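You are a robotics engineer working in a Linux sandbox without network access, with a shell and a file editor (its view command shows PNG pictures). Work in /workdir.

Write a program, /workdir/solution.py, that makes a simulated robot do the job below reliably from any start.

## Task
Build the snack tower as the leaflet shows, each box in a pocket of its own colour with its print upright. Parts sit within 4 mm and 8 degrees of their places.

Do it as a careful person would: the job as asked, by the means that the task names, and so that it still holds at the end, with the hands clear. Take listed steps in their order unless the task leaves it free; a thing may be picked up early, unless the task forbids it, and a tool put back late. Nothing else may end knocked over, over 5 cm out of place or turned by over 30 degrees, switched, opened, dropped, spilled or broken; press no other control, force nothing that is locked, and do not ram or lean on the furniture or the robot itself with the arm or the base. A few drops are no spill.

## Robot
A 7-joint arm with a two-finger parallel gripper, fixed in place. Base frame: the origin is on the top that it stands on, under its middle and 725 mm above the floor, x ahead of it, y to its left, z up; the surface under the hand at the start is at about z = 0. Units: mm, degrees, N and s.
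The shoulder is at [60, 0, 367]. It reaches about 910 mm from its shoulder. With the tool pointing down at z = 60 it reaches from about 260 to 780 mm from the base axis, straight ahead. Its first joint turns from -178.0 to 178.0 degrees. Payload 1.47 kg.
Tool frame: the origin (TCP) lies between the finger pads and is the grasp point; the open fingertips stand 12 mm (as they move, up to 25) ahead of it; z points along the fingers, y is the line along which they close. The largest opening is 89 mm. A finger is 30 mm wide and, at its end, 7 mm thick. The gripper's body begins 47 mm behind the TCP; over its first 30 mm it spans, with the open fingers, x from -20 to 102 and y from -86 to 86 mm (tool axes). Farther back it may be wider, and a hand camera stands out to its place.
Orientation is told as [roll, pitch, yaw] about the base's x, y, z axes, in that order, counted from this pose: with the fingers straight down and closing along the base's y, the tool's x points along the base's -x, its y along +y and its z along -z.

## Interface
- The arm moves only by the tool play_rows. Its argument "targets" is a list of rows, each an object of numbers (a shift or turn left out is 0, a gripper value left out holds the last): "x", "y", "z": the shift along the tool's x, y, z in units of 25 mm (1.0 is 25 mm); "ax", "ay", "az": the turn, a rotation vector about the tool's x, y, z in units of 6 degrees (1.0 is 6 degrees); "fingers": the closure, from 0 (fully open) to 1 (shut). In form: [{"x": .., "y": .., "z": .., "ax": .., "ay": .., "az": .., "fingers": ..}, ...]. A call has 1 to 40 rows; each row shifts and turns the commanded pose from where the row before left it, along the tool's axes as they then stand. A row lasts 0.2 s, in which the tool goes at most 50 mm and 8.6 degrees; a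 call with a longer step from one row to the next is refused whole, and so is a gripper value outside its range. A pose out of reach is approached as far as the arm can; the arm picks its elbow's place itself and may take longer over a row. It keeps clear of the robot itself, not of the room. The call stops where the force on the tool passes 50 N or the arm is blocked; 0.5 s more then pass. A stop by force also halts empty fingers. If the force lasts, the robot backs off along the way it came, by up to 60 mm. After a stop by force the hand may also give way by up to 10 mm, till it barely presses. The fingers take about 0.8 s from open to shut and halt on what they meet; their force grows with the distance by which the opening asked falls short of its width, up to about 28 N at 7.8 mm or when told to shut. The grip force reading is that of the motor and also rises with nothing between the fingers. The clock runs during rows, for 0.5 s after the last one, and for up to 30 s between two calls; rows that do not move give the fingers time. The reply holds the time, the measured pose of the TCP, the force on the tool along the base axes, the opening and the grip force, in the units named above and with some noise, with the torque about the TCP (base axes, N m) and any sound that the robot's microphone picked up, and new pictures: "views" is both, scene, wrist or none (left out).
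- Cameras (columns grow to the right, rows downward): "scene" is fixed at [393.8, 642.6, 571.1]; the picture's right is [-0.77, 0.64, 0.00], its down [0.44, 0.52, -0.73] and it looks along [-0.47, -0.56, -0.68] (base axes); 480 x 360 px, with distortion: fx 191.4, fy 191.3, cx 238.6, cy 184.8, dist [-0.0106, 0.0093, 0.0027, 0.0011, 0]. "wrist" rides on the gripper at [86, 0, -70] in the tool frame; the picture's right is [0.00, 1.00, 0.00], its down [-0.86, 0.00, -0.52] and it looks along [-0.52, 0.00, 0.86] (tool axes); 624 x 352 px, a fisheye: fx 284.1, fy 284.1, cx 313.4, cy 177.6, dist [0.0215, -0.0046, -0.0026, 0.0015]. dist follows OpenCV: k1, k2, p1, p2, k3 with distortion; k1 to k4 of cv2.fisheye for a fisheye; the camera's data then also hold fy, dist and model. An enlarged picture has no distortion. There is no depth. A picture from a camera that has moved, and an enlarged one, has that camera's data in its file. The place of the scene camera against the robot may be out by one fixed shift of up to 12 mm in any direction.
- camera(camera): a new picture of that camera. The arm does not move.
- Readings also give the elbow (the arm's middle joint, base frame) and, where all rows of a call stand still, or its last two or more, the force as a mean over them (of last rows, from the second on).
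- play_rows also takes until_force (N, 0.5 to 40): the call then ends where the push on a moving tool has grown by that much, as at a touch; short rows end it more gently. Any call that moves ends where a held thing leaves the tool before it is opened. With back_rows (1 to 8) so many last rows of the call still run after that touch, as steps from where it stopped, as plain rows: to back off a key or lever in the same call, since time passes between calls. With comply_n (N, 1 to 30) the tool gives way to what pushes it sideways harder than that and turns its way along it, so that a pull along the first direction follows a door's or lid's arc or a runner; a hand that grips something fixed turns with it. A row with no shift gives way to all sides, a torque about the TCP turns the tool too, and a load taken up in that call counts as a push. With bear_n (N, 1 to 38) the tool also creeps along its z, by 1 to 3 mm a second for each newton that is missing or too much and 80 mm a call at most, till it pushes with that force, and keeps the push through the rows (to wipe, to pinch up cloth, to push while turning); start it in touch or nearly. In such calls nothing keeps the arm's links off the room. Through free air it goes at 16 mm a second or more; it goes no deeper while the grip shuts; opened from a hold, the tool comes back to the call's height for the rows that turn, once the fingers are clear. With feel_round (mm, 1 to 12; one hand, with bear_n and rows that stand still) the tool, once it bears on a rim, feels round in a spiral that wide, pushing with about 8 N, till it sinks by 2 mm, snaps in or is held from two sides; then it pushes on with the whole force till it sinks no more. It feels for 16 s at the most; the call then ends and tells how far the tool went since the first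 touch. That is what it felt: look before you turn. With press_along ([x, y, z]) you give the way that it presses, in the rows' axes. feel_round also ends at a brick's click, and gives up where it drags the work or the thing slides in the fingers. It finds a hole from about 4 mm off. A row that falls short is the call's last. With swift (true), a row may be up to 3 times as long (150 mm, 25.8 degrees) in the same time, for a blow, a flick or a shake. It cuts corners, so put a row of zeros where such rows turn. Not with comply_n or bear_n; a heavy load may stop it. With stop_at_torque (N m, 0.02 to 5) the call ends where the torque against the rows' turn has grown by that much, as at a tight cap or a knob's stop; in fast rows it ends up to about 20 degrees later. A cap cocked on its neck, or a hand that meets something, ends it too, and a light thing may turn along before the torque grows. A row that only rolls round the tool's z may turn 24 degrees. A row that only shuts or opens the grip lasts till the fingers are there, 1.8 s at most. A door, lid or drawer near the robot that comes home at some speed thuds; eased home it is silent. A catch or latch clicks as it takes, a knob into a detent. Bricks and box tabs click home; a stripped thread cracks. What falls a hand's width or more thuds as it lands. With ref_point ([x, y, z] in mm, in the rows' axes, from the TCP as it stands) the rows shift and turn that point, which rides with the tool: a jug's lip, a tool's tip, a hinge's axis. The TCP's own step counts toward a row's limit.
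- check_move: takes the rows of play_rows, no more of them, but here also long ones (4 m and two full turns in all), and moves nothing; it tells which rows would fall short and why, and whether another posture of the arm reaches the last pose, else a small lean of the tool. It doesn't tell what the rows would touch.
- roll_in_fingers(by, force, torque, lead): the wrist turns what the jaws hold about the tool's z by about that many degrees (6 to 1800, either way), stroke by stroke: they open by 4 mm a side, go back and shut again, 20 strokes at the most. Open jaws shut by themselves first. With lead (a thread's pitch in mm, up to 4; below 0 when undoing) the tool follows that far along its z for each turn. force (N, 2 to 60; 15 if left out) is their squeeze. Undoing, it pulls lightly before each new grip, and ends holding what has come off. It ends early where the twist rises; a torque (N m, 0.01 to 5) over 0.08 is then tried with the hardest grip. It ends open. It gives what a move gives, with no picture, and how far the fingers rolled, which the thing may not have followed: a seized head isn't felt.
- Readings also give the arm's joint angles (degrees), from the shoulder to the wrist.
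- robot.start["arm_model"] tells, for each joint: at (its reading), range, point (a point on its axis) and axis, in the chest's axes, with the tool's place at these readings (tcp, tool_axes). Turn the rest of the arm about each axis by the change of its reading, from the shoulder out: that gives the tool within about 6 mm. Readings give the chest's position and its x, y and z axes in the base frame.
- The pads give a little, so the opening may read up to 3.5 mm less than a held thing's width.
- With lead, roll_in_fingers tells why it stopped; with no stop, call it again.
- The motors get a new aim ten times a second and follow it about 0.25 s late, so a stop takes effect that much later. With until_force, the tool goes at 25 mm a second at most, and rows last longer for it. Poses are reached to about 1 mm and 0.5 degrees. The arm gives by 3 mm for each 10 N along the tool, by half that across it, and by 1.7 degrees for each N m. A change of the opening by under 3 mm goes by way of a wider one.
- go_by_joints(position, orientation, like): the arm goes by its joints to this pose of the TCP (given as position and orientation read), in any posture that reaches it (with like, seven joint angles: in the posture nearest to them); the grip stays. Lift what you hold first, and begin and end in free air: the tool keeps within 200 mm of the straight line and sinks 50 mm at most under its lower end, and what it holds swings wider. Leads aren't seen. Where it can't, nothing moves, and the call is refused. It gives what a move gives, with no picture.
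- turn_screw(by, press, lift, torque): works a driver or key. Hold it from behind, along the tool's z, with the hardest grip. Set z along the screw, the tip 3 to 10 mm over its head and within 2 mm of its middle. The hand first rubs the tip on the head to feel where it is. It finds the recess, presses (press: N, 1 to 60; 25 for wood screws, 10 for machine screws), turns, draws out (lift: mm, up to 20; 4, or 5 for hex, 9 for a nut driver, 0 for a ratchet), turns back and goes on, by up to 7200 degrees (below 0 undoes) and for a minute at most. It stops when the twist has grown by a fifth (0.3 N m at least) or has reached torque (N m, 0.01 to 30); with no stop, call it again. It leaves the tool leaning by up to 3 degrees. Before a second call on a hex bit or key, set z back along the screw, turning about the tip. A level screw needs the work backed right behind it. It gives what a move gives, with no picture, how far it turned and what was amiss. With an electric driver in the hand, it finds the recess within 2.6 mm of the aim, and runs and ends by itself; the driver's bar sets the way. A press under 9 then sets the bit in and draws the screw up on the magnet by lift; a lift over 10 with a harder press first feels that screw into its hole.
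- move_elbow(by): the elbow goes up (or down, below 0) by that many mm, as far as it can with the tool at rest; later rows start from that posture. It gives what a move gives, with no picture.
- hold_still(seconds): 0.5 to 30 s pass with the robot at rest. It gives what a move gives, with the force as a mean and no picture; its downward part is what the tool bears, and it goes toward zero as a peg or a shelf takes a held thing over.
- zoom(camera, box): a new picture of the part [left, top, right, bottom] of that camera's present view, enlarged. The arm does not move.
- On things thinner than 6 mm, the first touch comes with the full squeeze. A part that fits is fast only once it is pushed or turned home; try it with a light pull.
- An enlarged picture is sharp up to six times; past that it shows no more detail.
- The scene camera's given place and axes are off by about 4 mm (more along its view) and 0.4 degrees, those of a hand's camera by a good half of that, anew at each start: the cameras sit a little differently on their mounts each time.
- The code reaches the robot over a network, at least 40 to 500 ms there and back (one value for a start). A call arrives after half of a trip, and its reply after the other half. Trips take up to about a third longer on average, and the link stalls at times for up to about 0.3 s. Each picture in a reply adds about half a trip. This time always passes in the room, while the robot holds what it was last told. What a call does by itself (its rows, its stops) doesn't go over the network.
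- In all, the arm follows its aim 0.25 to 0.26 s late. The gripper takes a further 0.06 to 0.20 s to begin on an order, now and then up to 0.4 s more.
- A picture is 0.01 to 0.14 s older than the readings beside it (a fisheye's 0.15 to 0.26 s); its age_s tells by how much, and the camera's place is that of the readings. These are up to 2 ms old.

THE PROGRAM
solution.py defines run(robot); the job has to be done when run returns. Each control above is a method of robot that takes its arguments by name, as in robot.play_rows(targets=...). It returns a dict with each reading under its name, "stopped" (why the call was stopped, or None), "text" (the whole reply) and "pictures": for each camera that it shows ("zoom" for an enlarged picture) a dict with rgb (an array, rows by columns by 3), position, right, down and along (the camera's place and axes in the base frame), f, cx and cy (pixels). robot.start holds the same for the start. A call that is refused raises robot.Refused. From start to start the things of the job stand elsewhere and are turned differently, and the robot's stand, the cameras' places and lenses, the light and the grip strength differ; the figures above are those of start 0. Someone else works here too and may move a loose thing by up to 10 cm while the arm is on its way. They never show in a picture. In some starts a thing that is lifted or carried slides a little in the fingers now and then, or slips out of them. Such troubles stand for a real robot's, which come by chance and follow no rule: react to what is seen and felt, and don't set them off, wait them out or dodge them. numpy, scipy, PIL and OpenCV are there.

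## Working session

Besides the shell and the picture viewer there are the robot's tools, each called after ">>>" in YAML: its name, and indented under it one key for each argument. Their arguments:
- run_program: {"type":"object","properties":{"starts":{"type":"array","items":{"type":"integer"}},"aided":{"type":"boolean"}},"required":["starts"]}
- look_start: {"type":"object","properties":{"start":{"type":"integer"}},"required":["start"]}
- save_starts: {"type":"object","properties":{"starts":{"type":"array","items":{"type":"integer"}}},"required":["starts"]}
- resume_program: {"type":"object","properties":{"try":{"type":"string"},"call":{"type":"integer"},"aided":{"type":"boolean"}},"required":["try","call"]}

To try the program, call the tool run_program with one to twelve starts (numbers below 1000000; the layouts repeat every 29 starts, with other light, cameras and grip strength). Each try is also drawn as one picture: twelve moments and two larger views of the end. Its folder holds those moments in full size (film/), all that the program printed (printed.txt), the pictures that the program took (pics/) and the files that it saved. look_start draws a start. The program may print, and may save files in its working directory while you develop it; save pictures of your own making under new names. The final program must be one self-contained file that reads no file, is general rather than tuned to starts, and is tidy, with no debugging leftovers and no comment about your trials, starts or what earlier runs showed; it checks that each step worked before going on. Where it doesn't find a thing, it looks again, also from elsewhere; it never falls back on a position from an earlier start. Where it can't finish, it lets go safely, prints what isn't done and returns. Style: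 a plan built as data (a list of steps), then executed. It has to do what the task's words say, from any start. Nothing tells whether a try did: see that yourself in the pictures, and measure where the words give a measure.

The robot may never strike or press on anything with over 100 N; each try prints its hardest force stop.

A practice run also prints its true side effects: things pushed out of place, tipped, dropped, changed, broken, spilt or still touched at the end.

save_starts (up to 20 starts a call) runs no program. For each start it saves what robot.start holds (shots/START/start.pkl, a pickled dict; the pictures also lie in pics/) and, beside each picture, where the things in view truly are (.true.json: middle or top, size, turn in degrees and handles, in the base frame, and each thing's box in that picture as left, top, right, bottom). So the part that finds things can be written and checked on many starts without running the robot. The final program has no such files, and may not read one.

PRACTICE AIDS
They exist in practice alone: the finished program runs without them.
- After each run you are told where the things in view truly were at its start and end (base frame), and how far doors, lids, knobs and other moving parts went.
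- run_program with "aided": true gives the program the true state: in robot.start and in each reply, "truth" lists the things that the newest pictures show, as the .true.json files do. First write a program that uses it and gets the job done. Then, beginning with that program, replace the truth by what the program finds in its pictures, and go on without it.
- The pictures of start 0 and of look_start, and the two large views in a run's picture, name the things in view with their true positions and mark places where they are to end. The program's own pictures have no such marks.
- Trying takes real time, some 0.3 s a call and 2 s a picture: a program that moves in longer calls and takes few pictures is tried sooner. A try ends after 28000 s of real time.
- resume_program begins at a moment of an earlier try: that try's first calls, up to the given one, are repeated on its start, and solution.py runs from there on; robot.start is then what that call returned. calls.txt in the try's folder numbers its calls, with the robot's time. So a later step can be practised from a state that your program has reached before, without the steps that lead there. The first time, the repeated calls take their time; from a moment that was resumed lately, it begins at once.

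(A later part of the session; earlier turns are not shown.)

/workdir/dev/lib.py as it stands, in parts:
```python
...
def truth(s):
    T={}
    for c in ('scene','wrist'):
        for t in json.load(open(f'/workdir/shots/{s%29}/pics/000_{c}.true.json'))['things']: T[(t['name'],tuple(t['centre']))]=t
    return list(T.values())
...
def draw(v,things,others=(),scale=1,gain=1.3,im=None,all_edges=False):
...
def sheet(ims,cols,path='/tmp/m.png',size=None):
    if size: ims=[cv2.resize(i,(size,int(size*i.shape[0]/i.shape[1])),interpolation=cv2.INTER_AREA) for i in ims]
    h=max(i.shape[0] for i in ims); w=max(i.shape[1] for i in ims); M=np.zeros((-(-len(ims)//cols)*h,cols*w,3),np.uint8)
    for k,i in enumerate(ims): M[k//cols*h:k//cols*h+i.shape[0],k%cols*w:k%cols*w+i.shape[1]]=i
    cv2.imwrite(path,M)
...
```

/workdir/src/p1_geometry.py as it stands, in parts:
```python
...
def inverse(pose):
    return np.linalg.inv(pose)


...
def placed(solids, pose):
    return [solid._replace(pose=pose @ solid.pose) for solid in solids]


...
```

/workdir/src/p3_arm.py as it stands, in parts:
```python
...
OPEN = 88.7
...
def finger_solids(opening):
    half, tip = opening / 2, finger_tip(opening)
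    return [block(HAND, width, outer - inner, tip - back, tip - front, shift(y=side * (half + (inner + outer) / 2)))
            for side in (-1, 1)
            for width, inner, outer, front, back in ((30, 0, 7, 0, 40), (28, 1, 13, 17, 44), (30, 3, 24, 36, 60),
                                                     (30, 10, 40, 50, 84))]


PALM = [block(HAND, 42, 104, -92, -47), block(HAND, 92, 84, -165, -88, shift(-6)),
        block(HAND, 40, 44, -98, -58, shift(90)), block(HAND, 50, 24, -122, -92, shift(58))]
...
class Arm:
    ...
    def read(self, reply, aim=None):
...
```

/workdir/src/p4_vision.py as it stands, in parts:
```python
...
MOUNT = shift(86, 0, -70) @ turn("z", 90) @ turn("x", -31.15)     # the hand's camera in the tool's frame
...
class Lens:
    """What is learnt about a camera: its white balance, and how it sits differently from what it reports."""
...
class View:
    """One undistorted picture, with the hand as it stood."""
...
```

```bash
cd /workdir; cat src/p3* src/p4*
```

```text
# ---------------------------------------------------------------- the robot

OPEN = 88.7
DOWN = np.diag([-1.0, 1.0, -1.0, 1.0])     # the tool's pose at orientation zero
PAD_CORNERS = lattice([-14, 14], [1, 6], [-1])

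STAND = [block(DARK, 270, 345, 68, 100, shift(5, 42.5)),
         cylinder(DARK, 200, 0, 68),
         cylinder(DARK, 56, 100, 1600, shift(-100, 170)),
         cylinder(DARK, 84, 100, 122, shift(-100, 170))]
COLUMN = [cylinder(WHITE, 130, 100, 430, shift(60, 0))]


class Blocked(Exception):
    """A move could not be planned, or ended early."""


def finger_tip(opening):
    """How far the fingertips stand ahead of the TCP; the fingers swing on 55 mm links."""
    return np.sqrt(55 ** 2 - (opening / 2 - 9) ** 2) - 29.9


def finger_solids(opening):
    half, tip = opening / 2, finger_tip(opening)
    return [block(HAND, width, outer - inner, tip - back, tip - front, shift(y=side * (half + (inner + outer) / 2)))
            for side in (-1, 1)
            for width, inner, outer, front, back in ((30, 0, 7, 0, 40), (28, 1, 13, 17, 44), (30, 3, 24, 36, 60),
                                                     (30, 10, 40, 50, 84))]


PALM = [block(HAND, 42, 104, -92, -47), block(HAND, 92, 84, -165, -88, shift(-6)),
        block(HAND, 40, 44, -98, -58, shift(90)), block(HAND, 50, 24, -122, -92, shift(58))]


def hand_spheres(opening):
    centres, radii = spheres_of(finger_solids(opening) + PALM)
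    corners = PAD_CORNERS + (0, opening / 2, finger_tip(opening))
    return np.vstack([centres, corners, corners * (1, -1, 1)]), np.r_[radii, np.ones(2 * len(corners))]


class Chain:
    """The arm's kinematics. Every method takes stacks of postures or poses."""
    LINK_RADII = np.array([50, 52, 58, 68, 58, 58, 60, 64, 82, 70, 70, 70])

    def __init__(self, start):
        model = start["arm_model"]
        chest = np.round(start["chest position"])
        self.at = np.radians(model["at"])
        self.low, self.high = np.radians(model["range"]).T
        self.points, self.axes = np.array(model["point"]) + chest, unit(np.array(model["axis"], float))
        self.tool = shift(*(model["tcp"] + chest))
        self.tool[:3, :3] = Rotation.from_matrix(np.array(model["tool_axes"]).T).as_matrix()
        self.cross = np.array([np.cross(np.eye(3), axis) for axis in self.axes])

    def forward(self, q):
        """The tool's poses, and a point and the direction of each joint's axis."""
        angle = (q - self.at)[..., None, None]
        turns = np.eye(3) + np.sin(angle) * self.cross + (1 - np.cos(angle)) * (self.cross @ self.cross)
        pose = np.tile(np.eye(4), (len(q), 1, 1))
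        rot, origin = pose[:, :3, :3], pose[:, :3, 3]
        points, axes = np.empty((2, len(q), 7, 3))
        for k in range(7):
            points[:, k], axes[:, k] = rot @ self.points[k] + origin, rot @ self.axes[k]
            rot = rot @ turns[:, k]
            origin = points[:, k] - rot @ self.points[k]
        pose[:, :3, :3], pose[:, :3, 3] = rot, origin
        return pose @ self.tool, points, axes

    def jacobian(self, q):
        pose, points, axes = self.forward(q)
        moves = np.cross(axes, pose[:, None, :3, 3] - points) / 300
        return pose, np.concatenate([moves, axes], 2).transpose(0, 2, 1)

    def solve(self, goals, q, rounds=30):
        """Postures that reach the goals, found from q with little swivel of the elbow."""
        q, active = np.array(q, float), np.arange(len(q))
        ease = np.array([1, 1, 0.03, 1, 1, 1, 50])
        for _ in range(rounds):
            pose, jac = self.jacobian(q[active])
            error = np.c_[(goals[active, :3, 3] - pose[:, :3, 3]) / 300, np.cross(pose[:, :3, 2], goals[active, :3, 2])]
            eased = jac * ease
            step = eased.transpose(0, 2, 1) @ np.linalg.solve(eased @ jac.transpose(0, 2, 1) + 4e-4 * np.eye(6), error[..., None])
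            step = step[..., 0] / np.maximum(1, np.abs(step[:, :6, 0]).max(1, keepdims=True) / 0.5)
            q[active, :6] = np.clip(q[active] + step, self.low + 0.04, self.high - 0.04)[:, :6]
            active = active[norm(error) > 5e-4]
            if not len(active):
                break
        pose = self.forward(q)[0]
        roll = np.arctan2((goals[:, :3, 0] * pose[:, :3, 1]).sum(1), (goals[:, :3, 0] * pose[:, :3, 0]).sum(1))
        q[:, 6] = (q[:, 6] + roll + np.pi) % (2 * np.pi) - np.pi
        reached = (norm(goals[:, :3, 3] - pose[:, :3, 3]) < 0.5) & (norm(goals[:, :3, 2] - pose[:, :3, 2]) < 0.004)
        return q, reached & (np.abs(q[:, 6]) < self.high[6] - 0.1)

    def postures(self, goals, widely=False):
        """Postures for the goals, with the index of the goal that each reaches."""
        wrist = goals[:, :3, 3] - 200 * goals[:, :3, 2] - self.points[0]
        bearing = np.arctan2(wrist[:, 1], wrist[:, 0])
        seeds = [(0, 0, 0, 2.0, bend, 0.8, 0) for bend in (0, 1.5, -1.5)]
        if widely:
            seeds += [(-swivel, lean, swivel, 2.2, bend, 0.8, 0) for swivel in (-1.2, -0.6, 0.6, 1.2)
                      for lean in (-0.5, 0.6) for bend in (1.2, -1.2)]
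            seeds += [(np.pi, -0.6, swivel, 2.0, bend, 0.8, 0) for swivel in (-2.6, 2.6) for bend in (1.2, -1.2)]
        which = np.repeat(np.arange(len(goals)), len(seeds))
        q = np.tile(np.array(seeds, float), (len(goals), 1))
        q[:, 0] = (q[:, 0] + bearing[which] + np.pi) % (2 * np.pi) - np.pi
        q, reached = self.solve(goals[which], q)
        keep = np.flatnonzero(reached)
        keep = keep[np.unique(np.c_[which[keep], np.round(q[keep, :6] / 0.4)], axis=0, return_index=True)[1]]
        return q[keep], which[keep]

    def strain(self, q):
        """A cost for postures that are twisted, close to a limit or close to singular."""
        room = np.minimum(q - self.low, self.high - q)
        weakest = np.linalg.svd(self.jacobian(q)[1], compute_uv=False)[:, -1]
        return (0.5 * np.abs(q[:, 2]) + 0.3 * np.abs(q[:, 4]) + 6 * np.maximum(0.25 - room, 0).sum(1)
                + 8 * np.maximum(0.25 - weakest, 0))

    def links(self, q):
        """The tool's poses and the middles of spheres that cover the arm, from the flange back."""
        pose, points, axes = self.forward(q)
        tcp, way, wrist = pose[:, :3, 3], pose[:, :3, 2], points[:, 5]
        centres = ([tcp - back * way for back in (180, 215, 255)]
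                   + [wrist - back * axes[:, 4] for back in (0, 70, 140, 210, 280)] + [points[:, 3]]
                   + [points[:, 1] + share * (points[:, 3] - points[:, 1]) for share in (0.75, 0.5, 0.25)])
        return pose, np.stack(centres, 1)


class Arm:
    """Moves the robot and keeps track of the pose that it was last told."""

    def __init__(self, robot):
        self.robot, self.chain = robot, Chain(robot.start)
        self.aim = None
        self.read(robot.start)
        self.opening = OPEN

    def read(self, reply, aim=None):
        self.reply = reply
        self.pose = shift(*reply["position"])
        self.pose[:3, :3] = Rotation.from_euler("xyz", reply["orientation"], degrees=True).as_matrix() @ DOWN[:3, :3]
        self.q, self.width = np.radians(reply["joint angles"]), reply["width"]
        on_aim = aim is not None and not reply["stopped"] and np.all(np.less(apart(aim, self.pose), (5, 2.5)))
        self.aim = aim if on_aim else self.pose
        return on_aim

    def line(self, goal, pitch=40.0, degrees=7.0, **options):
        """Goes straight to the goal; tells whether it got there."""
        distance, angle = apart(self.aim, goal)
        count = max(1, int(np.ceil(max(distance / pitch, angle / degrees))))
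        poses = [between(self.aim, goal, k / count) for k in range(count + 1)]
        for first in range(0, count, 40):
            part = poses[first:first + 41]
            moves = [inverse(a) @ b for a, b in zip(part, part[1:])]
            rows = [dict(zip(("x", "y", "z", "ax", "ay", "az"),
                             np.r_[move[:3, 3] / 25, np.degrees(rotvec_of(move)) / 6].tolist())) for move in moves]
            if not self.read(self.robot.play_rows(targets=rows, **options), part[-1]):
                return False
        return True

    def settle(self, goal, within=0.5):
        """Takes out what is left between the measured pose and the goal."""
        for _ in range(3):
            distance, angle = apart(self.pose, goal)
            if distance < within and angle < 0.7 * within:
                break
            self.line(self.aim @ inverse(self.pose) @ goal)

    def fingers(self, opening):
        closure = float(np.clip(1 - opening / OPEN, 0, 1))
        self.read(self.robot.play_rows(targets=[{"fingers": closure}]), self.aim)
        self.opening = opening

    def swing(self, q):
        """Goes to a posture by the joints, in hops that keep close to straight lines."""
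        start = self.q
        path = start + np.linspace(0, 1, 25)[:, None] * (q - start)
        poses = self.chain.forward(path)[0]
        tcp, first = poses[:, :3, 3], 0
        while first < len(path) - 1:
            last = len(path) - 1
            while last > first + 1:
                part = tcp[first:last + 1]
                if (norm(part - np.linspace(part[0], part[-1], len(part))).max() < 130
                        and part[:, 2].min() > min(part[0, 2], part[-1, 2]) - 30):
                    break
                last -= 1
            orientation = Rotation.from_matrix((poses[last] @ DOWN)[:3, :3]).as_euler("xyz", degrees=True)
            try:
                reply = self.robot.go_by_joints(position=tcp[last].tolist(), orientation=orientation.tolist(),
                                                like=np.degrees(path[last]).tolist())
            except self.robot.Refused as refusal:
                raise Blocked(str(refusal)) from None
            if not self.read(reply, poses[last]):
                raise Blocked(reply["stopped"] or "the arm fell short")
            first = last

    def gaps(self, solids, q, opening, load=None):
        """The least gap that the arm, the hand and what it holds leave in each posture."""
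        pose, links = self.chain.links(q)
        centres, radii = hand_spheres(opening)
        if load is not None:
            centres, radii = np.vstack([centres, load[0]]), np.r_[radii, load[1]]
        gaps = np.minimum(clearance(solids + STAND + COLUMN, carry(pose, centres), radii),
                          clearance(solids + STAND, links, self.chain.LINK_RADII) + 5)
        return np.minimum(gaps, clearance(COLUMN, links[:, :5], self.chain.LINK_RADII[:5]) + 15)

    def way_is_clear(self, solids, a, b, load, margin, ends):
        """Whether the joints can go straight from a to b; close to its ends the way may be as tight as they are."""
        share = np.linspace(0, 1, 4 + int(np.abs(b - a).max() / 0.05))
        path = a + share[:, None] * (b - a)
        needed = np.full(len(path), float(margin))
        for q, gap in ends:
            needed = np.minimum(needed, gap - 2 + 40 * np.abs(path - q).max(1))
        if (self.gaps(solids, path[2::5], self.opening, load) < needed[2::5]).any():
            return False
        return (self.gaps(solids, path, self.opening, load) >= needed).all()

    def route(self, solids, goal, load=None, margin=18, effort=40):
        """Postures that lead clear of everything to the goal, or None."""
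        both = np.array([self.q, goal])
        ends = list(zip(both, self.gaps(solids, both, self.opening, load)))

        def clear(a, b):
            return self.way_is_clear(solids, a, b, load, margin, ends)

        if clear(*both):
            return [goal]
        random = np.random.default_rng(0)
        poses = self.chain.forward(both)[0]
        lifts = np.array([shift(x, y, z) for z in (60, 130, 220) for x, y in ((0, 0), (-60, 0), (0, 60), (0, -60))])
        raised = [self.chain.solve(lifts @ pose, np.tile(q, (len(lifts), 1))) for pose, q in zip(poses, both)]
        shares = random.uniform(0, 1, (6 * effort, 1))
        loose = both[0] + shares * (both[1] - both[0]) + random.normal(0, 1, (len(shares), 7)) * (0.4, 0.4, 0.3, 0.5, 0.4, 0.4, 0.2)
        vias = np.vstack([q[ok] for q, ok in raised] + [np.clip(loose, self.chain.low + 0.1, self.chain.high - 0.1)])
        vias = vias[self.gaps(solids, vias, self.opening, load) > margin]
        vias = vias[np.argsort(norm(vias - both[0]) + norm(vias - both[1]))][:effort]
        onward, backward = [], []
        for via in vias:
            from_start, to_goal = clear(both[0], via), clear(via, goal)
            if from_start and to_goal:
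                return [via, goal]
            onward += [via] * bool(from_start)
            backward += [via] * bool(to_goal)
        for a, b in sorted(product(onward, backward), key=lambda pair: norm(pair[0] - pair[1]))[:effort]:
            if clear(a, b):
                return [a, b, goal]
        return None

    def travel(self, solids, goal, load=None):
        route = self.route(solids, goal, load)
        if route is None:
            raise Blocked("no clear way")
        for q in route:
            self.swing(q)


# ---------------------------------------------------------------- pictures

MOUNT = shift(86, 0, -70) @ turn("z", 90) @ turn("x", -31.15)     # the hand's camera in the tool's frame

# colour: its hue, how far a hue may differ, and its least saturation
HUES = {TAN: (38, 22, 0.25), RED: (358, 15, 0.38), BLUE: (218, 22, 0.42), GREEN: (150, 32, 0.33),
        PINK: (327, 16, 0.22), PURPLE: (270, 24, 0.25)}


def likeness(rgb, colour):
    """How much each pixel looks like the colour, from 0 to 1; for white, its pale brightness on a log scale."""
    if colour == WHITE:
        return 1.2 * np.log(rgb.min(-1) + 6)
    if colour not in HUES:
        return np.zeros(rgb.shape[:-1], np.float32)
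    hsv = cv2.cvtColor(rgb, cv2.COLOR_RGB2HSV)
    hue, spread, least = HUES[colour]
    off = np.abs((hsv[..., 0] - hue + 180) % 360 - 180)
    saturation = hsv[..., 1] * hsv[..., 2] / (hsv[..., 2] + 6)
    return np.clip((spread - off) / 10 + 0.5, 0, 1) * np.clip((saturation - least) / 0.2 + 0.5, 0, 1)


class Lens:
    """What is learnt about a camera: its white balance, and how it sits differently from what it reports."""

    def __init__(self):
        self.gains, self.error = np.ones(3, np.float32), np.eye(4)


class View:
    """One undistorted picture, with the hand as it stood."""

    def __init__(self, picture, lens, hand=()):
        self.raw, self.lens, self.hand = np.ascontiguousarray(picture["rgb"]), lens, list(hand)
        self.f, self.centre = picture["f"], np.array([picture["cx"], picture["cy"]])
        self.size = np.array(self.raw.shape[1::-1])
        self.reported = shift(*picture["position"])
        self.reported[:3, :3] = Rotation.from_matrix(np.c_[picture["right"], picture["down"], picture["along"]]).as_matrix()

    @property
    def pose(self):
        return self.reported @ self.lens.error

    @property
    def eye(self):
        return self.pose[:3, 3]

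    @property
    def rgb(self):
        return self.raw * self.lens.gains

    def project(self, points):
        """Pixels and depths of points."""
        local = (points - self.eye) @ self.pose[:3, :3]
        depth = local[..., 2]
        return self.centre + self.f * local[..., :2] / np.maximum(depth, 1e-3)[..., None], depth

    def rays(self, pixels):
        return unit(np.c_[(pixels - self.centre) / self.f, np.ones(len(pixels))] @ self.pose[:3, :3].T)

    def shows(self, pixels, border=2):
        return ((pixels >= border) & (pixels <= self.size - 1 - border)).all(-1)

    def colours(self, pixels):
        """Colours at a two-dimensional array of pixels."""
        where = pixels.astype(np.float32)
        return cv2.remap(self.raw, where[..., 0], where[..., 1], cv2.INTER_LINEAR,
                         borderMode=cv2.BORDER_REPLICATE) * self.lens.gains


# ---------------------------------------------------------------- fitting a thing's edges to pictures

# Points on a thing (in its frame) where a picture should show an edge, with the edge's normal in
# the picture and the colours before and behind it.
Contour = namedtuple("Contour", "points normals before behind")


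def contour_of(thing, view, others, pitch):
    own = thing.solids
    points, tangents = (np.vstack(part) for part in zip(*(edges_of(solid, view.eye, pitch) for solid in own)))
    pixels, depth = view.project(points)
    along = view.project(points + 0.1 * tangents)[0] - pixels
    keep = view.shows(pixels, 4) & (depth > 20) & (norm(along) * depth > 0.025 * view.f)
    points, pixels, depth = points[keep], pixels[keep], depth[keep]
    normals = unit(along[keep][:, ::-1] * (1, -1))
    aside = normals * np.maximum(1.5, 0.7 * view.f / depth)[:, None]
    solids = own + others + view.hand
    reach, index = cast(solids, view.eye, view.rays(np.vstack([pixels, pixels - aside, pixels + aside])))
    reach, index = reach.reshape(3, -1), index.reshape(3, -1)[1:]
    before, behind = np.array([solid.colour for solid in solids] + [DARK])[index]
    mine = (index >= 0) & (index < len(own))
    covered = ((reach[1:] < norm(points - view.eye)) & ~mine).any(0)
    keep = (reach[0] > norm(points - view.eye) - 0.7) & mine.any(0) & ~covered & (before != HAND) & (behind != HAND)
    keep &= (before != behind) | ((before == WHITE) & (index[0] != index[1]) & mine.all(0))
    before, behind = np.where(mine[0], before, DARK), np.where(mine[1], behind, DARK)
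    return Contour(carry(inverse(thing.pose), points[keep]), normals[keep], before[keep], behind[keep])


def edge_offsets(view, contour, pixels, scale, reach):
    """How far along each normal the picture shows its edge (in pixels), and how plainly."""
    stride = max(1.0, scale / 4, reach / 24)
    count = int(reach / stride) + 6
    offsets = np.arange(-count, count + 1) * stride
    sideways = contour.normals[:, None, ::-1] * (1, -1) * stride
    strips = pixels[:, None] + offsets[:, None] * contour.normals[:, None]
    rgb = sum(view.colours(strips + k * sideways) for k in (-1, 0, 1)) / 3
    contrast = np.zeros(rgb.shape[:2])
    plain = contour.before == contour.behind
    for colour in set(contour.before) | set(contour.behind):
        sign = np.where(contour.behind == colour, 1, -1) * ((contour.before == colour) | (contour.behind == colour))
        if colour != DARK:
            contrast[sign != 0] += sign[sign != 0, None] * likeness(rgb[sign != 0], colour)
    response = 3.3 * ndimage.gaussian_filter1d(contrast, 1.3, axis=1, order=1)
    response[plain] = 2 * np.abs(response[plain])
    nearness = np.exp(-0.5 * (offsets / (reach + stride)) ** 2) * (np.abs(offsets) <= reach + stride)
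    rows, best = np.arange(len(pixels)), (np.minimum(response, 0.8 + 0.1 * response) * nearness).argmax(1)
    best = np.clip(best, 3, 2 * count - 3)
    slope = norm(ndimage.gaussian_filter1d(rgb, 0.9, axis=1, order=1))
    around = best[:, None] + np.arange(-2, 3)
    weights = slope[rows[:, None], around] ** 4 + 1e-9
    return (offsets[around] * weights).sum(1) / weights.sum(1), response[rows, best]


def edge_terms(thing, view, contour, reach):
    """Misses in mm, their weights, and their derivatives by the thing's and the camera's motion."""
    points = carry(thing.pose, contour.points)
    pixels, depth = view.project(points)
    scale = view.f / depth
    offsets, response = edge_offsets(view, contour, pixels, scale.mean(), max(reach * scale.mean(), 2.0))
    slant = (contour.normals * (pixels - view.centre)).sum(1) / view.f
    pull = np.c_[contour.normals, -slant] @ view.pose[:3, :3].T
    by_thing = np.c_[pull, np.cross(points - thing.middle, pull)]
    by_camera = -np.c_[pull @ view.pose[:3, :3], np.cross(points - view.eye, pull) @ view.pose[:3, :3]]
    return offsets / scale, np.clip(response / 0.2 - 0.5, 0, 1), np.hypot(0.25, 0.5 / scale), by_thing, by_camera


def trust(mm, degrees, frame=np.eye(4)):
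    """How firmly a pose is known, from its spreads along and about the frame's axes."""
    axes = np.kron(np.eye(2), frame[:3, :3])
    return axes @ np.diag(np.r_[np.broadcast_to(mm, 3), np.radians(np.broadcast_to(degrees, 3))] ** -2.0) @ axes.T


RESTING = trust((20, 20, 0.05), (0.05, 0.05, 30))
FREE = trust(8, 10)


def fit(thing, views, others, prior=RESTING, reach=6.0, lens=None, pitch=None):
    """Moves the thing till its edges match the views; returns the share of them that do, and how many were tried.

    With a lens, that camera's mounting error is estimated as well.
    """
    pitch = pitch or float(np.clip(thing.kind.half.max() / 14, 2, 8))
    first_pose, first_middle = thing.pose, thing.middle
    others = [solid for solid in others if solid.colour != DARK or solid.half[2] < 100]
    contours, share, count = [], 0.0, 0
    for stage, span in enumerate([reach, reach, reach / 2, reach / 3, min(reach / 3, 1.2), min(reach / 3, 1.0)]):
        if stage in (0, 2, 4):
            contours = [(view, contour_of(thing, view, others, pitch)) for view in views]
        terms = [edge_terms(thing, view, contour, span) for view, contour in contours if len(contour.points) > 3]
        if not terms:
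            return 0.0, 0
        miss, plain, spread, by_thing, by_camera = (np.concatenate(part) for part in zip(*terms))
        jac, firm = by_thing, prior
        drift = np.r_[thing.middle - first_middle, rotvec_of(thing.pose @ inverse(first_pose))]
        if lens:
            jac, firm = np.c_[by_thing, by_camera], np.kron(np.diag([1, 0]), prior) + np.kron(np.diag([0, 1]), trust(2.5, 0.3))
            drift = np.r_[drift, lens.error[:3, 3], rotvec_of(lens.error)]
        step = np.zeros(jac.shape[1])
        for width in (0.7, 0.45, 0.3, 0.3):
            left = miss - jac @ step
            weights = plain * 0.3 / spread ** 2 / (1 + (left / (width * span + spread)) ** 2) ** 2
            step = np.linalg.solve(jac.T @ (jac * weights[:, None]) + firm, jac.T @ (weights * miss) - firm @ drift)
        thing.pose = twist(step[3:6], thing.middle + step[:3]) @ shift(*-thing.middle) @ thing.pose
        if lens:
            lens.error = lens.error @ twist(step[9:], step[6:9])
        share, count = float((plain * (np.abs(miss - jac @ step) < 0.4 + 1.5 * spread)).mean()), len(miss)
    return share, count
```

```bash
cd /workdir; cat src/p5* src/p6*; cat dev/lib.py dev/collect2.py dev/mont.py
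```

```text
# ---------------------------------------------------------------- finding things in pictures


class Grid:
    """Square cells over a level rectangle; arrays over it are indexed by x, then y."""

    def __init__(self, frame, half, cell):
        self.cell = cell
        self.shape = tuple(2 * int(h / cell) + 1 for h in half)
        self.frame = frame @ shift(*(-cell * (n // 2) for n in self.shape))

    def points(self, indices, z=0.0):
        indices = np.atleast_2d(indices)
        return carry(self.frame, np.c_[indices * self.cell, np.full(len(indices), z)])

    def indices(self, points):
        return carry(inverse(self.frame), points)[..., :2] / self.cell

    def warp(self, view, image, z=0.0):
        """The image laid on the level at height z; zero where the view doesn't reach."""
        local = inverse(view.pose) @ self.frame @ shift(z=z)
        plane = np.c_[local[:3, 1] * self.cell, local[:3, 0] * self.cell, local[:3, 3]]
        lens = np.array([[view.f, 0, view.centre[0]], [0, view.f, view.centre[1]], [0, 0, 1]])
        laid = cv2.warpPerspective(image, lens @ plane, self.shape[::-1], flags=cv2.INTER_LINEAR | cv2.WARP_INVERSE_MAP)
        rows, columns = np.ogrid[:self.shape[0], :self.shape[1]]
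        laid[plane[2, 0] * columns + plane[2, 1] * rows + plane[2, 2] < 20] = 0
        return laid


def depth_image(view, solids, coarse=4):
    """How far the view's rays go before they meet one of the solids."""
    columns, rows = (np.arange(n // coarse) * coarse + (coarse - 1) / 2 for n in view.size)
    reach = cast(solids, view.eye, view.rays(lattice(rows, columns)[:, ::-1]))[0]
    reach = np.minimum(reach, 1e5).reshape(len(rows), len(columns)).astype(np.float32)
    return cv2.resize(reach, tuple(view.size), interpolation=cv2.INTER_NEAREST)


def covered_by(view, solids, grow=5):
    return cv2.dilate((depth_image(view, solids) < 1e4).astype(np.uint8), np.ones((2 * grow + 1,) * 2)) > 0


def find_table(views):
    """The table's frame: the dark rectangle in the views, with its x away from the robot."""
    grid = Grid(shift(300), (1300, 1300), 10)
    total, count = np.zeros((2,) + grid.shape, np.float32)
    for view in views:
        free = (~covered_by(view, view.hand + STAND + COLUMN)).astype(np.float32)
        total += grid.warp(view, free * np.log(view.rgb[..., :2].mean(-1) + 5))
        count += grid.warp(view, free)
    seen, shade = count > 0.5, total / np.maximum(count, 0.5)
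    limit = cv2.threshold((40 * shade[seen]).astype(np.uint8), 0, 1, cv2.THRESH_OTSU)[0] / 40
    darkness = (np.clip((limit - shade) / 0.2, -1, 1) * seen).astype(np.float32)
    middle, best = (grid.shape[0] // 2,) * 2, (-np.inf, None)
    for yaw in np.arange(0, 180, 1.0):
        turned = cv2.warpAffine(darkness, cv2.getRotationMatrix2D(middle, -yaw, 1), grid.shape)
        score = ndimage.uniform_filter(turned, (2 * TABLE_HALF / grid.cell).astype(int) | 1, mode="constant")
        index = np.unravel_index(score.argmax(), score.shape)
        if score[index] > best[0]:
            best = score[index], shift(300) @ turn("z", yaw) @ shift(*(np.array(index) - middle) * grid.cell)
    frame = best[1]
    return frame if frame[:3, 0] @ frame[:3, 3] > 0 else frame @ turn("z", 180)


# ---------------------------------------------------------------- looking


def facing(eye, target, roll):
    """A camera's pose at the eye, looking at the target and rolled about that line."""
    along = unit(target - eye)
    right = unit(np.cross(along, (1.0, 0.01, 0.02)))
    pose = shift(*eye)
    pose[:3, :3] = np.c_[right, np.cross(along, right), along]
    return pose @ turn("z", roll)


def way_up(bearing, slant):
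    """The direction that leans from straight up by the slant, toward the bearing."""
    return (turn("z", bearing) @ turn("y", slant))[:3, 2]


class Eyes:
    """Takes pictures with the hand's camera, and brings it to where it sees well."""

    def __init__(self, arm):
        self.arm, self.lens = arm, Lens()
        self.fisheye = arm.robot.start["pictures"]["wrist"]

    def shoot(self, target=None, span=None):
        """An enlarged picture that reaches a span (mm) round the target; without one, a wide picture."""
        height, width = self.fisheye["rgb"].shape[:2]
        middle, half = np.array([self.fisheye["cx"], self.fisheye["cy"]]), 0.7 * self.fisheye["f"]
        if target is not None:
            local = carry(inverse(self.arm.pose @ MOUNT), target[None])[0]
            middle = middle + self.fisheye["f"] * np.arctan2(norm(local[:2]), local[2]) * unit(local[:2])
            half = min(half, max(24, self.fisheye["f"] * np.arctan(span / norm(local))))
        middle = np.clip(middle, 24, (width - 24, height - 24))
        box = np.r_[np.maximum(middle - half, 0), np.minimum(middle + half, (width, height))]
        view = View(self.arm.robot.zoom(camera="wrist", box=box.tolist())["pictures"]["zoom"], self.lens)
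        view.hand = placed(finger_solids(self.arm.width) + PALM[:1], view.reported @ inverse(MOUNT))
        return view

    def go_to_see(self, target, solids, distance, cost_of, screens=(), load=None):
        """Aims the camera at the target from the cheapest direction; cost_of(ways, rights) prices the camera's poses."""
        ways = [UP] + [way_up(bearing, slant) for slant in (18, 36, 54) for bearing in range(slant, slant + 360, 40)]
        ways = np.array(ways)[cast(screens, target, np.array(ways))[0] > distance]
        cameras = np.array([facing(target + way * distance * far, target, roll)
                            for way in ways for far in (1, 1.35) for roll in range(0, 360, 45)]).reshape(-1, 4, 4)
        cost = cost_of(-cameras[:, :3, 2], cameras[:, :3, 0]) + norm(cameras[:, :3, 3] - target) / distance
        tools = cameras @ inverse(MOUNT)
        centres, radii = hand_spheres(self.arm.opening)
        roomy = np.flatnonzero(clearance(solids + STAND + COLUMN, carry(tools, centres), radii) > 25)
        order = roomy[np.argsort(cost[roomy])]
        for batch in np.array_split(order, len(order) // 60 + 1):
            q, which = self.arm.chain.postures(tools[batch])
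            total = cost[batch][which] + 0.4 * self.arm.chain.strain(q) + 0.15 * np.abs(q - self.arm.q).max(1, initial=0)
            clear = np.flatnonzero(self.arm.gaps(solids, q, self.arm.opening, load) > 25) if len(q) else []
            for k in sorted(clear, key=total.__getitem__)[:4]:
                try:
                    self.arm.travel(solids, q[k], load)
                    return True
                except Blocked:
                    continue
        return False


def from_above(ways, _):
    return 4 * np.arccos(ways[:, 2].clip(-1, 1))


def from_way(wanted, rights_like=None):
    """A price for camera poses by how far their direction, and perhaps their roll, is from the one wanted."""
    def cost_of(ways, rights):
        cost = 4 * np.arccos((ways @ wanted).clip(-1, 1))
        return cost if rights_like is None else cost + 1 - rights @ rights_like
    return cost_of


import glob,json,os,sys,pickle,time
for _f in sorted(glob.glob('/workdir/src/p*.py')): exec(compile(open(_f).read(),_f,'exec'))
KINDS={k.name:k for k in (RED_BOX,BLUE_BOX,GREEN_BOX,BASE,POST,TIER,FLOWER)}
def loadpic(f):
    f=os.path.splitext(f)[0]; j=json.load(open(f+'.json')); j['rgb']=cv2.imread(f+'.png')[...,::-1].copy(); return j
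def loadview(f,lens,opening=OPEN):
    v=View(loadpic(f),lens); v.hand=placed(finger_solids(opening)+PALM[:1],v.reported@inverse(MOUNT)); v.name=f; return v
def truth(s):
    T={}
    for c in ('scene','wrist'):
        for t in json.load(open(f'/workdir/shots/{s%29}/pics/000_{c}.true.json'))['things']: T[(t['name'],tuple(t['centre']))]=t
    return list(T.values())
def true_thing(t):
    k=KINDS[t['name']]; c=t['centre']
    return Thing(k,shift(c[0],c[1],c[2]-k.half[2])@turn('z',t['yaw']))
def draw(v,things,others=(),scale=1,gain=1.3,im=None,all_edges=False):
    if im is None: im=cv2.resize(np.clip(v.raw[...,::-1]*gain,0,255).astype(np.uint8),None,fx=scale,fy=scale,interpolation=cv2.INTER_CUBIC)
    for th in things:
        oth=[s for o in things if o is not th for s in o.solids]+list(others)
        pitch=float(max(1,4*norm(th.middle-v.eye)/v.f/scale))
        P=np.vstack([edges_of(s,v.eye,pitch)[0] for s in th.solids]) if all_edges else carry(th.pose,contour_of(th,v,oth,pitch).points)
        uv,d=v.project(P)
        for u in ((uv[(d>5)&v.shows(uv,0)]+.5)*scale-.5): im[int(round(u[1])),int(round(u[0]))]=(0,255,255)
    return im
def sheet(ims,cols,path='/tmp/m.png',size=None):
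    if size: ims=[cv2.resize(i,(size,int(size*i.shape[0]/i.shape[1])),interpolation=cv2.INTER_AREA) for i in ims]
    h=max(i.shape[0] for i in ims); w=max(i.shape[1] for i in ims); M=np.zeros((-(-len(ims)//cols)*h,cols*w,3),np.uint8)
    for k,i in enumerate(ims): M[k//cols*h:k//cols*h+i.shape[0],k%cols*w:k%cols*w+i.shape[1]]=i
    cv2.imwrite(path,M)
np.set_printoptions(precision=2,suppress=True,linewidth=170)
import pickle,time
CLOSE=False
def run(robot):
    t0=time.time(); arm=Arm(robot); eyes=Eyes(arm); out={'first':[],'survey':[],'close':[]}
    arm.line(shift(z=max(0,390-arm.pose[2,3]))@arm.pose)
    unknown=[block(HAND,4000,4000,-100,290),cylinder(HAND,3000,0,1500,shift(60),bore=900)]
    for b in sorted((-75,-15,45,100),key=lambda b:b*np.sign(-arm.q[0])):
        if eyes.go_to_see(np.array([60,0,0])+(turn('z',b)@shift(400))[:3,3],unknown,540,from_above): out['first'].append(eyes.shoot())
        else: print('no view',b)
    table=find_table(out['first']); print(table[:2,3],yaw_of(table),time.time()-t0)
    solids=placed(ROOM,table)+[block(HAND,800,1250,0,290,table)]
    for x,y in ((-130,480),(170,480),(130,160),(130,-160),(170,-480),(-130,-480),(-150,-130)):
        P=(table@shift(x,y))[:3,3]
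        if eyes.go_to_see(P,solids,480,from_above,STAND+COLUMN): out['survey'].append(eyes.shoot())
        else: print('no view',x,y)
    print('survey',time.time()-t0)
    if CLOSE:
        T=robot.start['truth']; seen=set()
        solids=placed(ROOM,table)+[block(HAND,800,1250,0,110,table),block(HAND,330,620,0,290,table@shift(250,20))]
        for t in T:
            n=t['name']
            if n in seen or t['tilt']!=0 or n=='snack tower leaflet': continue
            seen.add(n); P=np.array(t['centre']); span=max(t['size'])*.62+8
            for b,sl,roll in ((0,0,0),(100,40,90),(180,50,200),(260,40,300))+(((0,0,180),(180,20,90)) if n=='tower base' else ()):
                w=table[:3,:3]@way_up(b,sl)
                if eyes.go_to_see(P,solids,260,from_way(w,turn('z',roll)[:3,0]),STAND+COLUMN):
                    v=eyes.shoot(P,span); v.truth=t; v.tool=arm.pose; out['close'].append(v)
                else: print('no view',n,b)
    def pic(v): return dict(rgb=cv2.imencode('.png',v.raw)[1],position=v.reported[:3,3],right=v.reported[:3,0],down=v.reported[:3,1],along=v.reported[:3,2],f=v.f,cx=v.centre[0],cy=v.centre[1],truth=getattr(v,'truth',None),tool=getattr(v,'tool',None))
    pickle.dump({'table':table,**{k:[pic(v) for v in vs] for k,vs in out.items()}},open('data.pkl','wb'))
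    print('done',time.time()-t0)
import sys,cv2,numpy as np
# usage: mont.py out cols scale rot files...
out,cols,sc,rot=sys.argv[1],int(sys.argv[2]),float(sys.argv[3]),int(sys.argv[4])
ims=[]
for f in sys.argv[5:]:
    im=cv2.imread(f)
    if rot: im=im[::-1,::-1]
    im=cv2.resize(im,None,fx=sc,fy=sc,interpolation=cv2.INTER_AREA if sc<1 else cv2.INTER_CUBIC)
    cv2.putText(im,f.split('/')[-1][:-4],(3,14),0,0.45,(0,255,255),1)
    ims.append(im)
h=max(i.shape[0] for i in ims); w=max(i.shape[1] for i in ims)
rows=-(-len(ims)//cols)
M=np.zeros((rows*h,cols*w,3),np.uint8)
for k,i in enumerate(ims):
    M[k//cols*h:k//cols*h+i.shape[0],k%cols*w:k%cols*w+i.shape[1]]=i
cv2.imwrite(out,M)
```

View /workdir/start0/pics/000_scene.png

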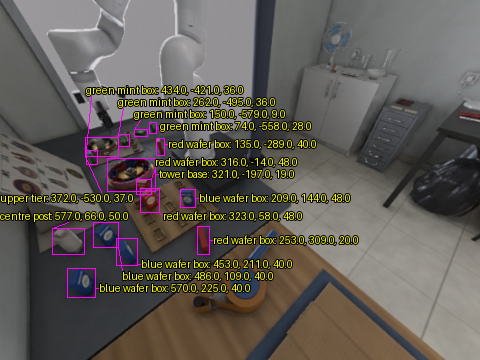

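```bash
cd /workdir; cat >> dev/lib.py <<'E'
def load_data(path):
    D=pickle.load(open(path,'rb')); lens=Lens(); out={'table':D['table'],'lens':lens}
    for k in D:
        if not isinstance(D[k],list): continue
        out[k]=[]
        for p in D[k]:
            p=dict(p); p['rgb']=cv2.imdecode(p['rgb'],1); v=View(p,lens)
            v.hand=placed(finger_solids(p.get('width',OPEN))+PALM[:1],v.reported@inverse(MOUNT)); v.truth=p.get('truth'); v.tool=p.get('tool'); out[k].append(v)
    return out
def show(v,gain=1.3,scale=1): return draw(v,[],gain=gain,scale=scale)
E
cat > /tmp/a.py <<'E'
exec(open('/workdir/dev/lib.py').read())
D=load_data('runs/008_start0/data.pkl')
sheet([show(v) for v in D['first']+D['survey']],4,'/tmp/m.png',size=480)
print([(i,v.truth['name']) for i,v in enumerate(D['close'])])
sheet([show(v) for v in D['close']],8,'/tmp/m2.png',size=240)
E
python3 /tmp/a.py; head -30 summ.txt
```

```text
[(0, 'tower base'), (1, 'tower base'), (2, 'tower base'), (3, 'tower base'), (4, 'tower base'), (5, 'tower base'), (6, 'centre post'), (7, 'centre post'), (8, 'centre post'), (9, 'centre post'), (10, 'blue wafer box'), (11, 'blue wafer box'), (12, 'blue wafer box'), (13, 'blue wafer box'), (14, 'red wafer box'), (15, 'red wafer box'), (16, 'red wafer box'), (17, 'red wafer box'), (18, 'green mint box'), (19, 'green mint box'), (20, 'green mint box'), (21, 'green mint box'), (22, 'upper tier'), (23, 'upper tier'), (24, 'upper tier'), (25, 'upper tier'), (26, 'flower topper'), (27, 'flower topper'), (28, 'flower topper'), (29, 'flower topper')]
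== 0 [315.4, -270.3, 241.4] [0.0, 0.0, 0.0] scene [393.8 642.6 571.1] 191.4 (360, 480, 3) (352, 624, 3) 284.1 [0.2, 0.2, 367.0] 16
   blue wafer box   [209, 144, 48] [40, 18, 80] yaw -45.0 tilt 0 [8.0, 88.0] r=253 
   blue wafer box   [453, 211, 40] [40, 18, 80] yaw -92.0 tilt 0 [0.0, 80.0] r=499 
   blue wafer box   [486, 109, 40] [40, 18, 80] yaw 35.0 tilt 0 [0.0, 80.0] r=498 
   blue wafer box   [570, 225, 40] [40, 18, 80] yaw -110.0 tilt 0 [0.0, 80.0] r=612 
   centre post      [577, 66, 50] [42, 42, 100] yaw -50.0 tilt 0 [0.0, 100.0] r=580 
   flower topper    [289, -710, 35] [58, 52, 70] yaw -88.0 tilt 0 [0.0, 70.0] r=766 
   green mint box   [74, -558, 28] [36, 18, 56] yaw -125.0 tilt 0 [0.0, 56.0] r=562 
   green mint box   [150, -579, 9] [36, 18, 56] yaw 39.0 tilt 90 [0.0, 18.0] r=598 
   green mint box   [262, -495, 36] [36, 18, 56] yaw -15.0 tilt 0 [8.0, 64.0] r=560 
   green mint box   [434, -421, 36] [36, 18, 56] yaw 88.0 tilt 0 [8.0, 64.0] r=604 
   red wafer box    [135, -289, 40] [40, 18, 80] yaw 66.0 tilt 0 [0.0, 80.0] r=318 
   red wafer box    [253, 309, 20] [40, 18, 80] yaw 69.0 tilt 90 [0.0, 40.0] r=399 
   red wafer box    [316, -14, 48] [40, 18, 80] yaw 134.0 tilt 0 [8.0, 88.0] r=316 
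   red wafer box    [323, 58, 48] [40, 18, 80] yaw -162.0 tilt 0 [8.0, 88.0] r=328 
   tower base       [321, -197, 19] [200, 200, 38] yaw -65.0 tilt 0 [0.0, 38.0] r=376 
   upper tier       [372, -530, 37] [150, 150, 58] yaw -97.0 tilt 0 [8.0, 66.0] r=647 
== 1 [240.1, -477.0, 247.9] [0.0, 0.0, 0.0] scene [398.1 489.3 572.5] 219.5 (360, 480, 3) (352, 624, 3) 284.1 [-0.0, 0.0, 367.0] 16
   blue wafer box   [256, 34, 48] [40, 18, 80] yaw -130.0 tilt 0 [8.0, 88.0] r=258 
   blue wafer box   [378, 198, 40] [40, 18, 80] yaw 73.0 tilt 0 [0.0, 80.0] r=426 
   blue wafer box   [569, 146, 40] [40, 18, 80] yaw 27.0 tilt 0 [0.0, 80.0] r=587 
   blue wafer box   [595, 49, 40] [40, 18, 80] yaw 81.0 tilt 0 [0.0, 80.0] r=597 
   centre post      [354, -70, 58] [42, 42, 100] yaw 79.0 tilt 0 [8.0, 108.0] r=360 
   flower topper    [114, -554, 35] [58, 52, 70] yaw 137.0 tilt 0 [0.0, 70.0] r=565 
   green mint box   [147, -540, 18] [36, 18, 56] yaw -77.0 tilt 90 [0.0, 36.0] r=559 
   green mint box   [344, -589, 36] [36, 18, 56] yaw 165.0 tilt 0 [8.0, 64.0] r=682 
   green mint box   [413, -554, 36] [36, 18, 56] yaw 20.0 tilt 0 [8.0, 64.0] r=691 
   green mint box   [456, -350, 28] [36, 18, 56] yaw -87.0 tilt 0 [0.0, 56.0] r=574 
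   red wafer box    [172, -210, 9] [40, 18, 80] yaw 140.0 tilt 90 [0.0, 18.0] r=271 
   red wafer box    [237, -109, 48] [40, 18, 80] yaw -132.0 tilt 0 [8.0, 88.0] r=260 
```

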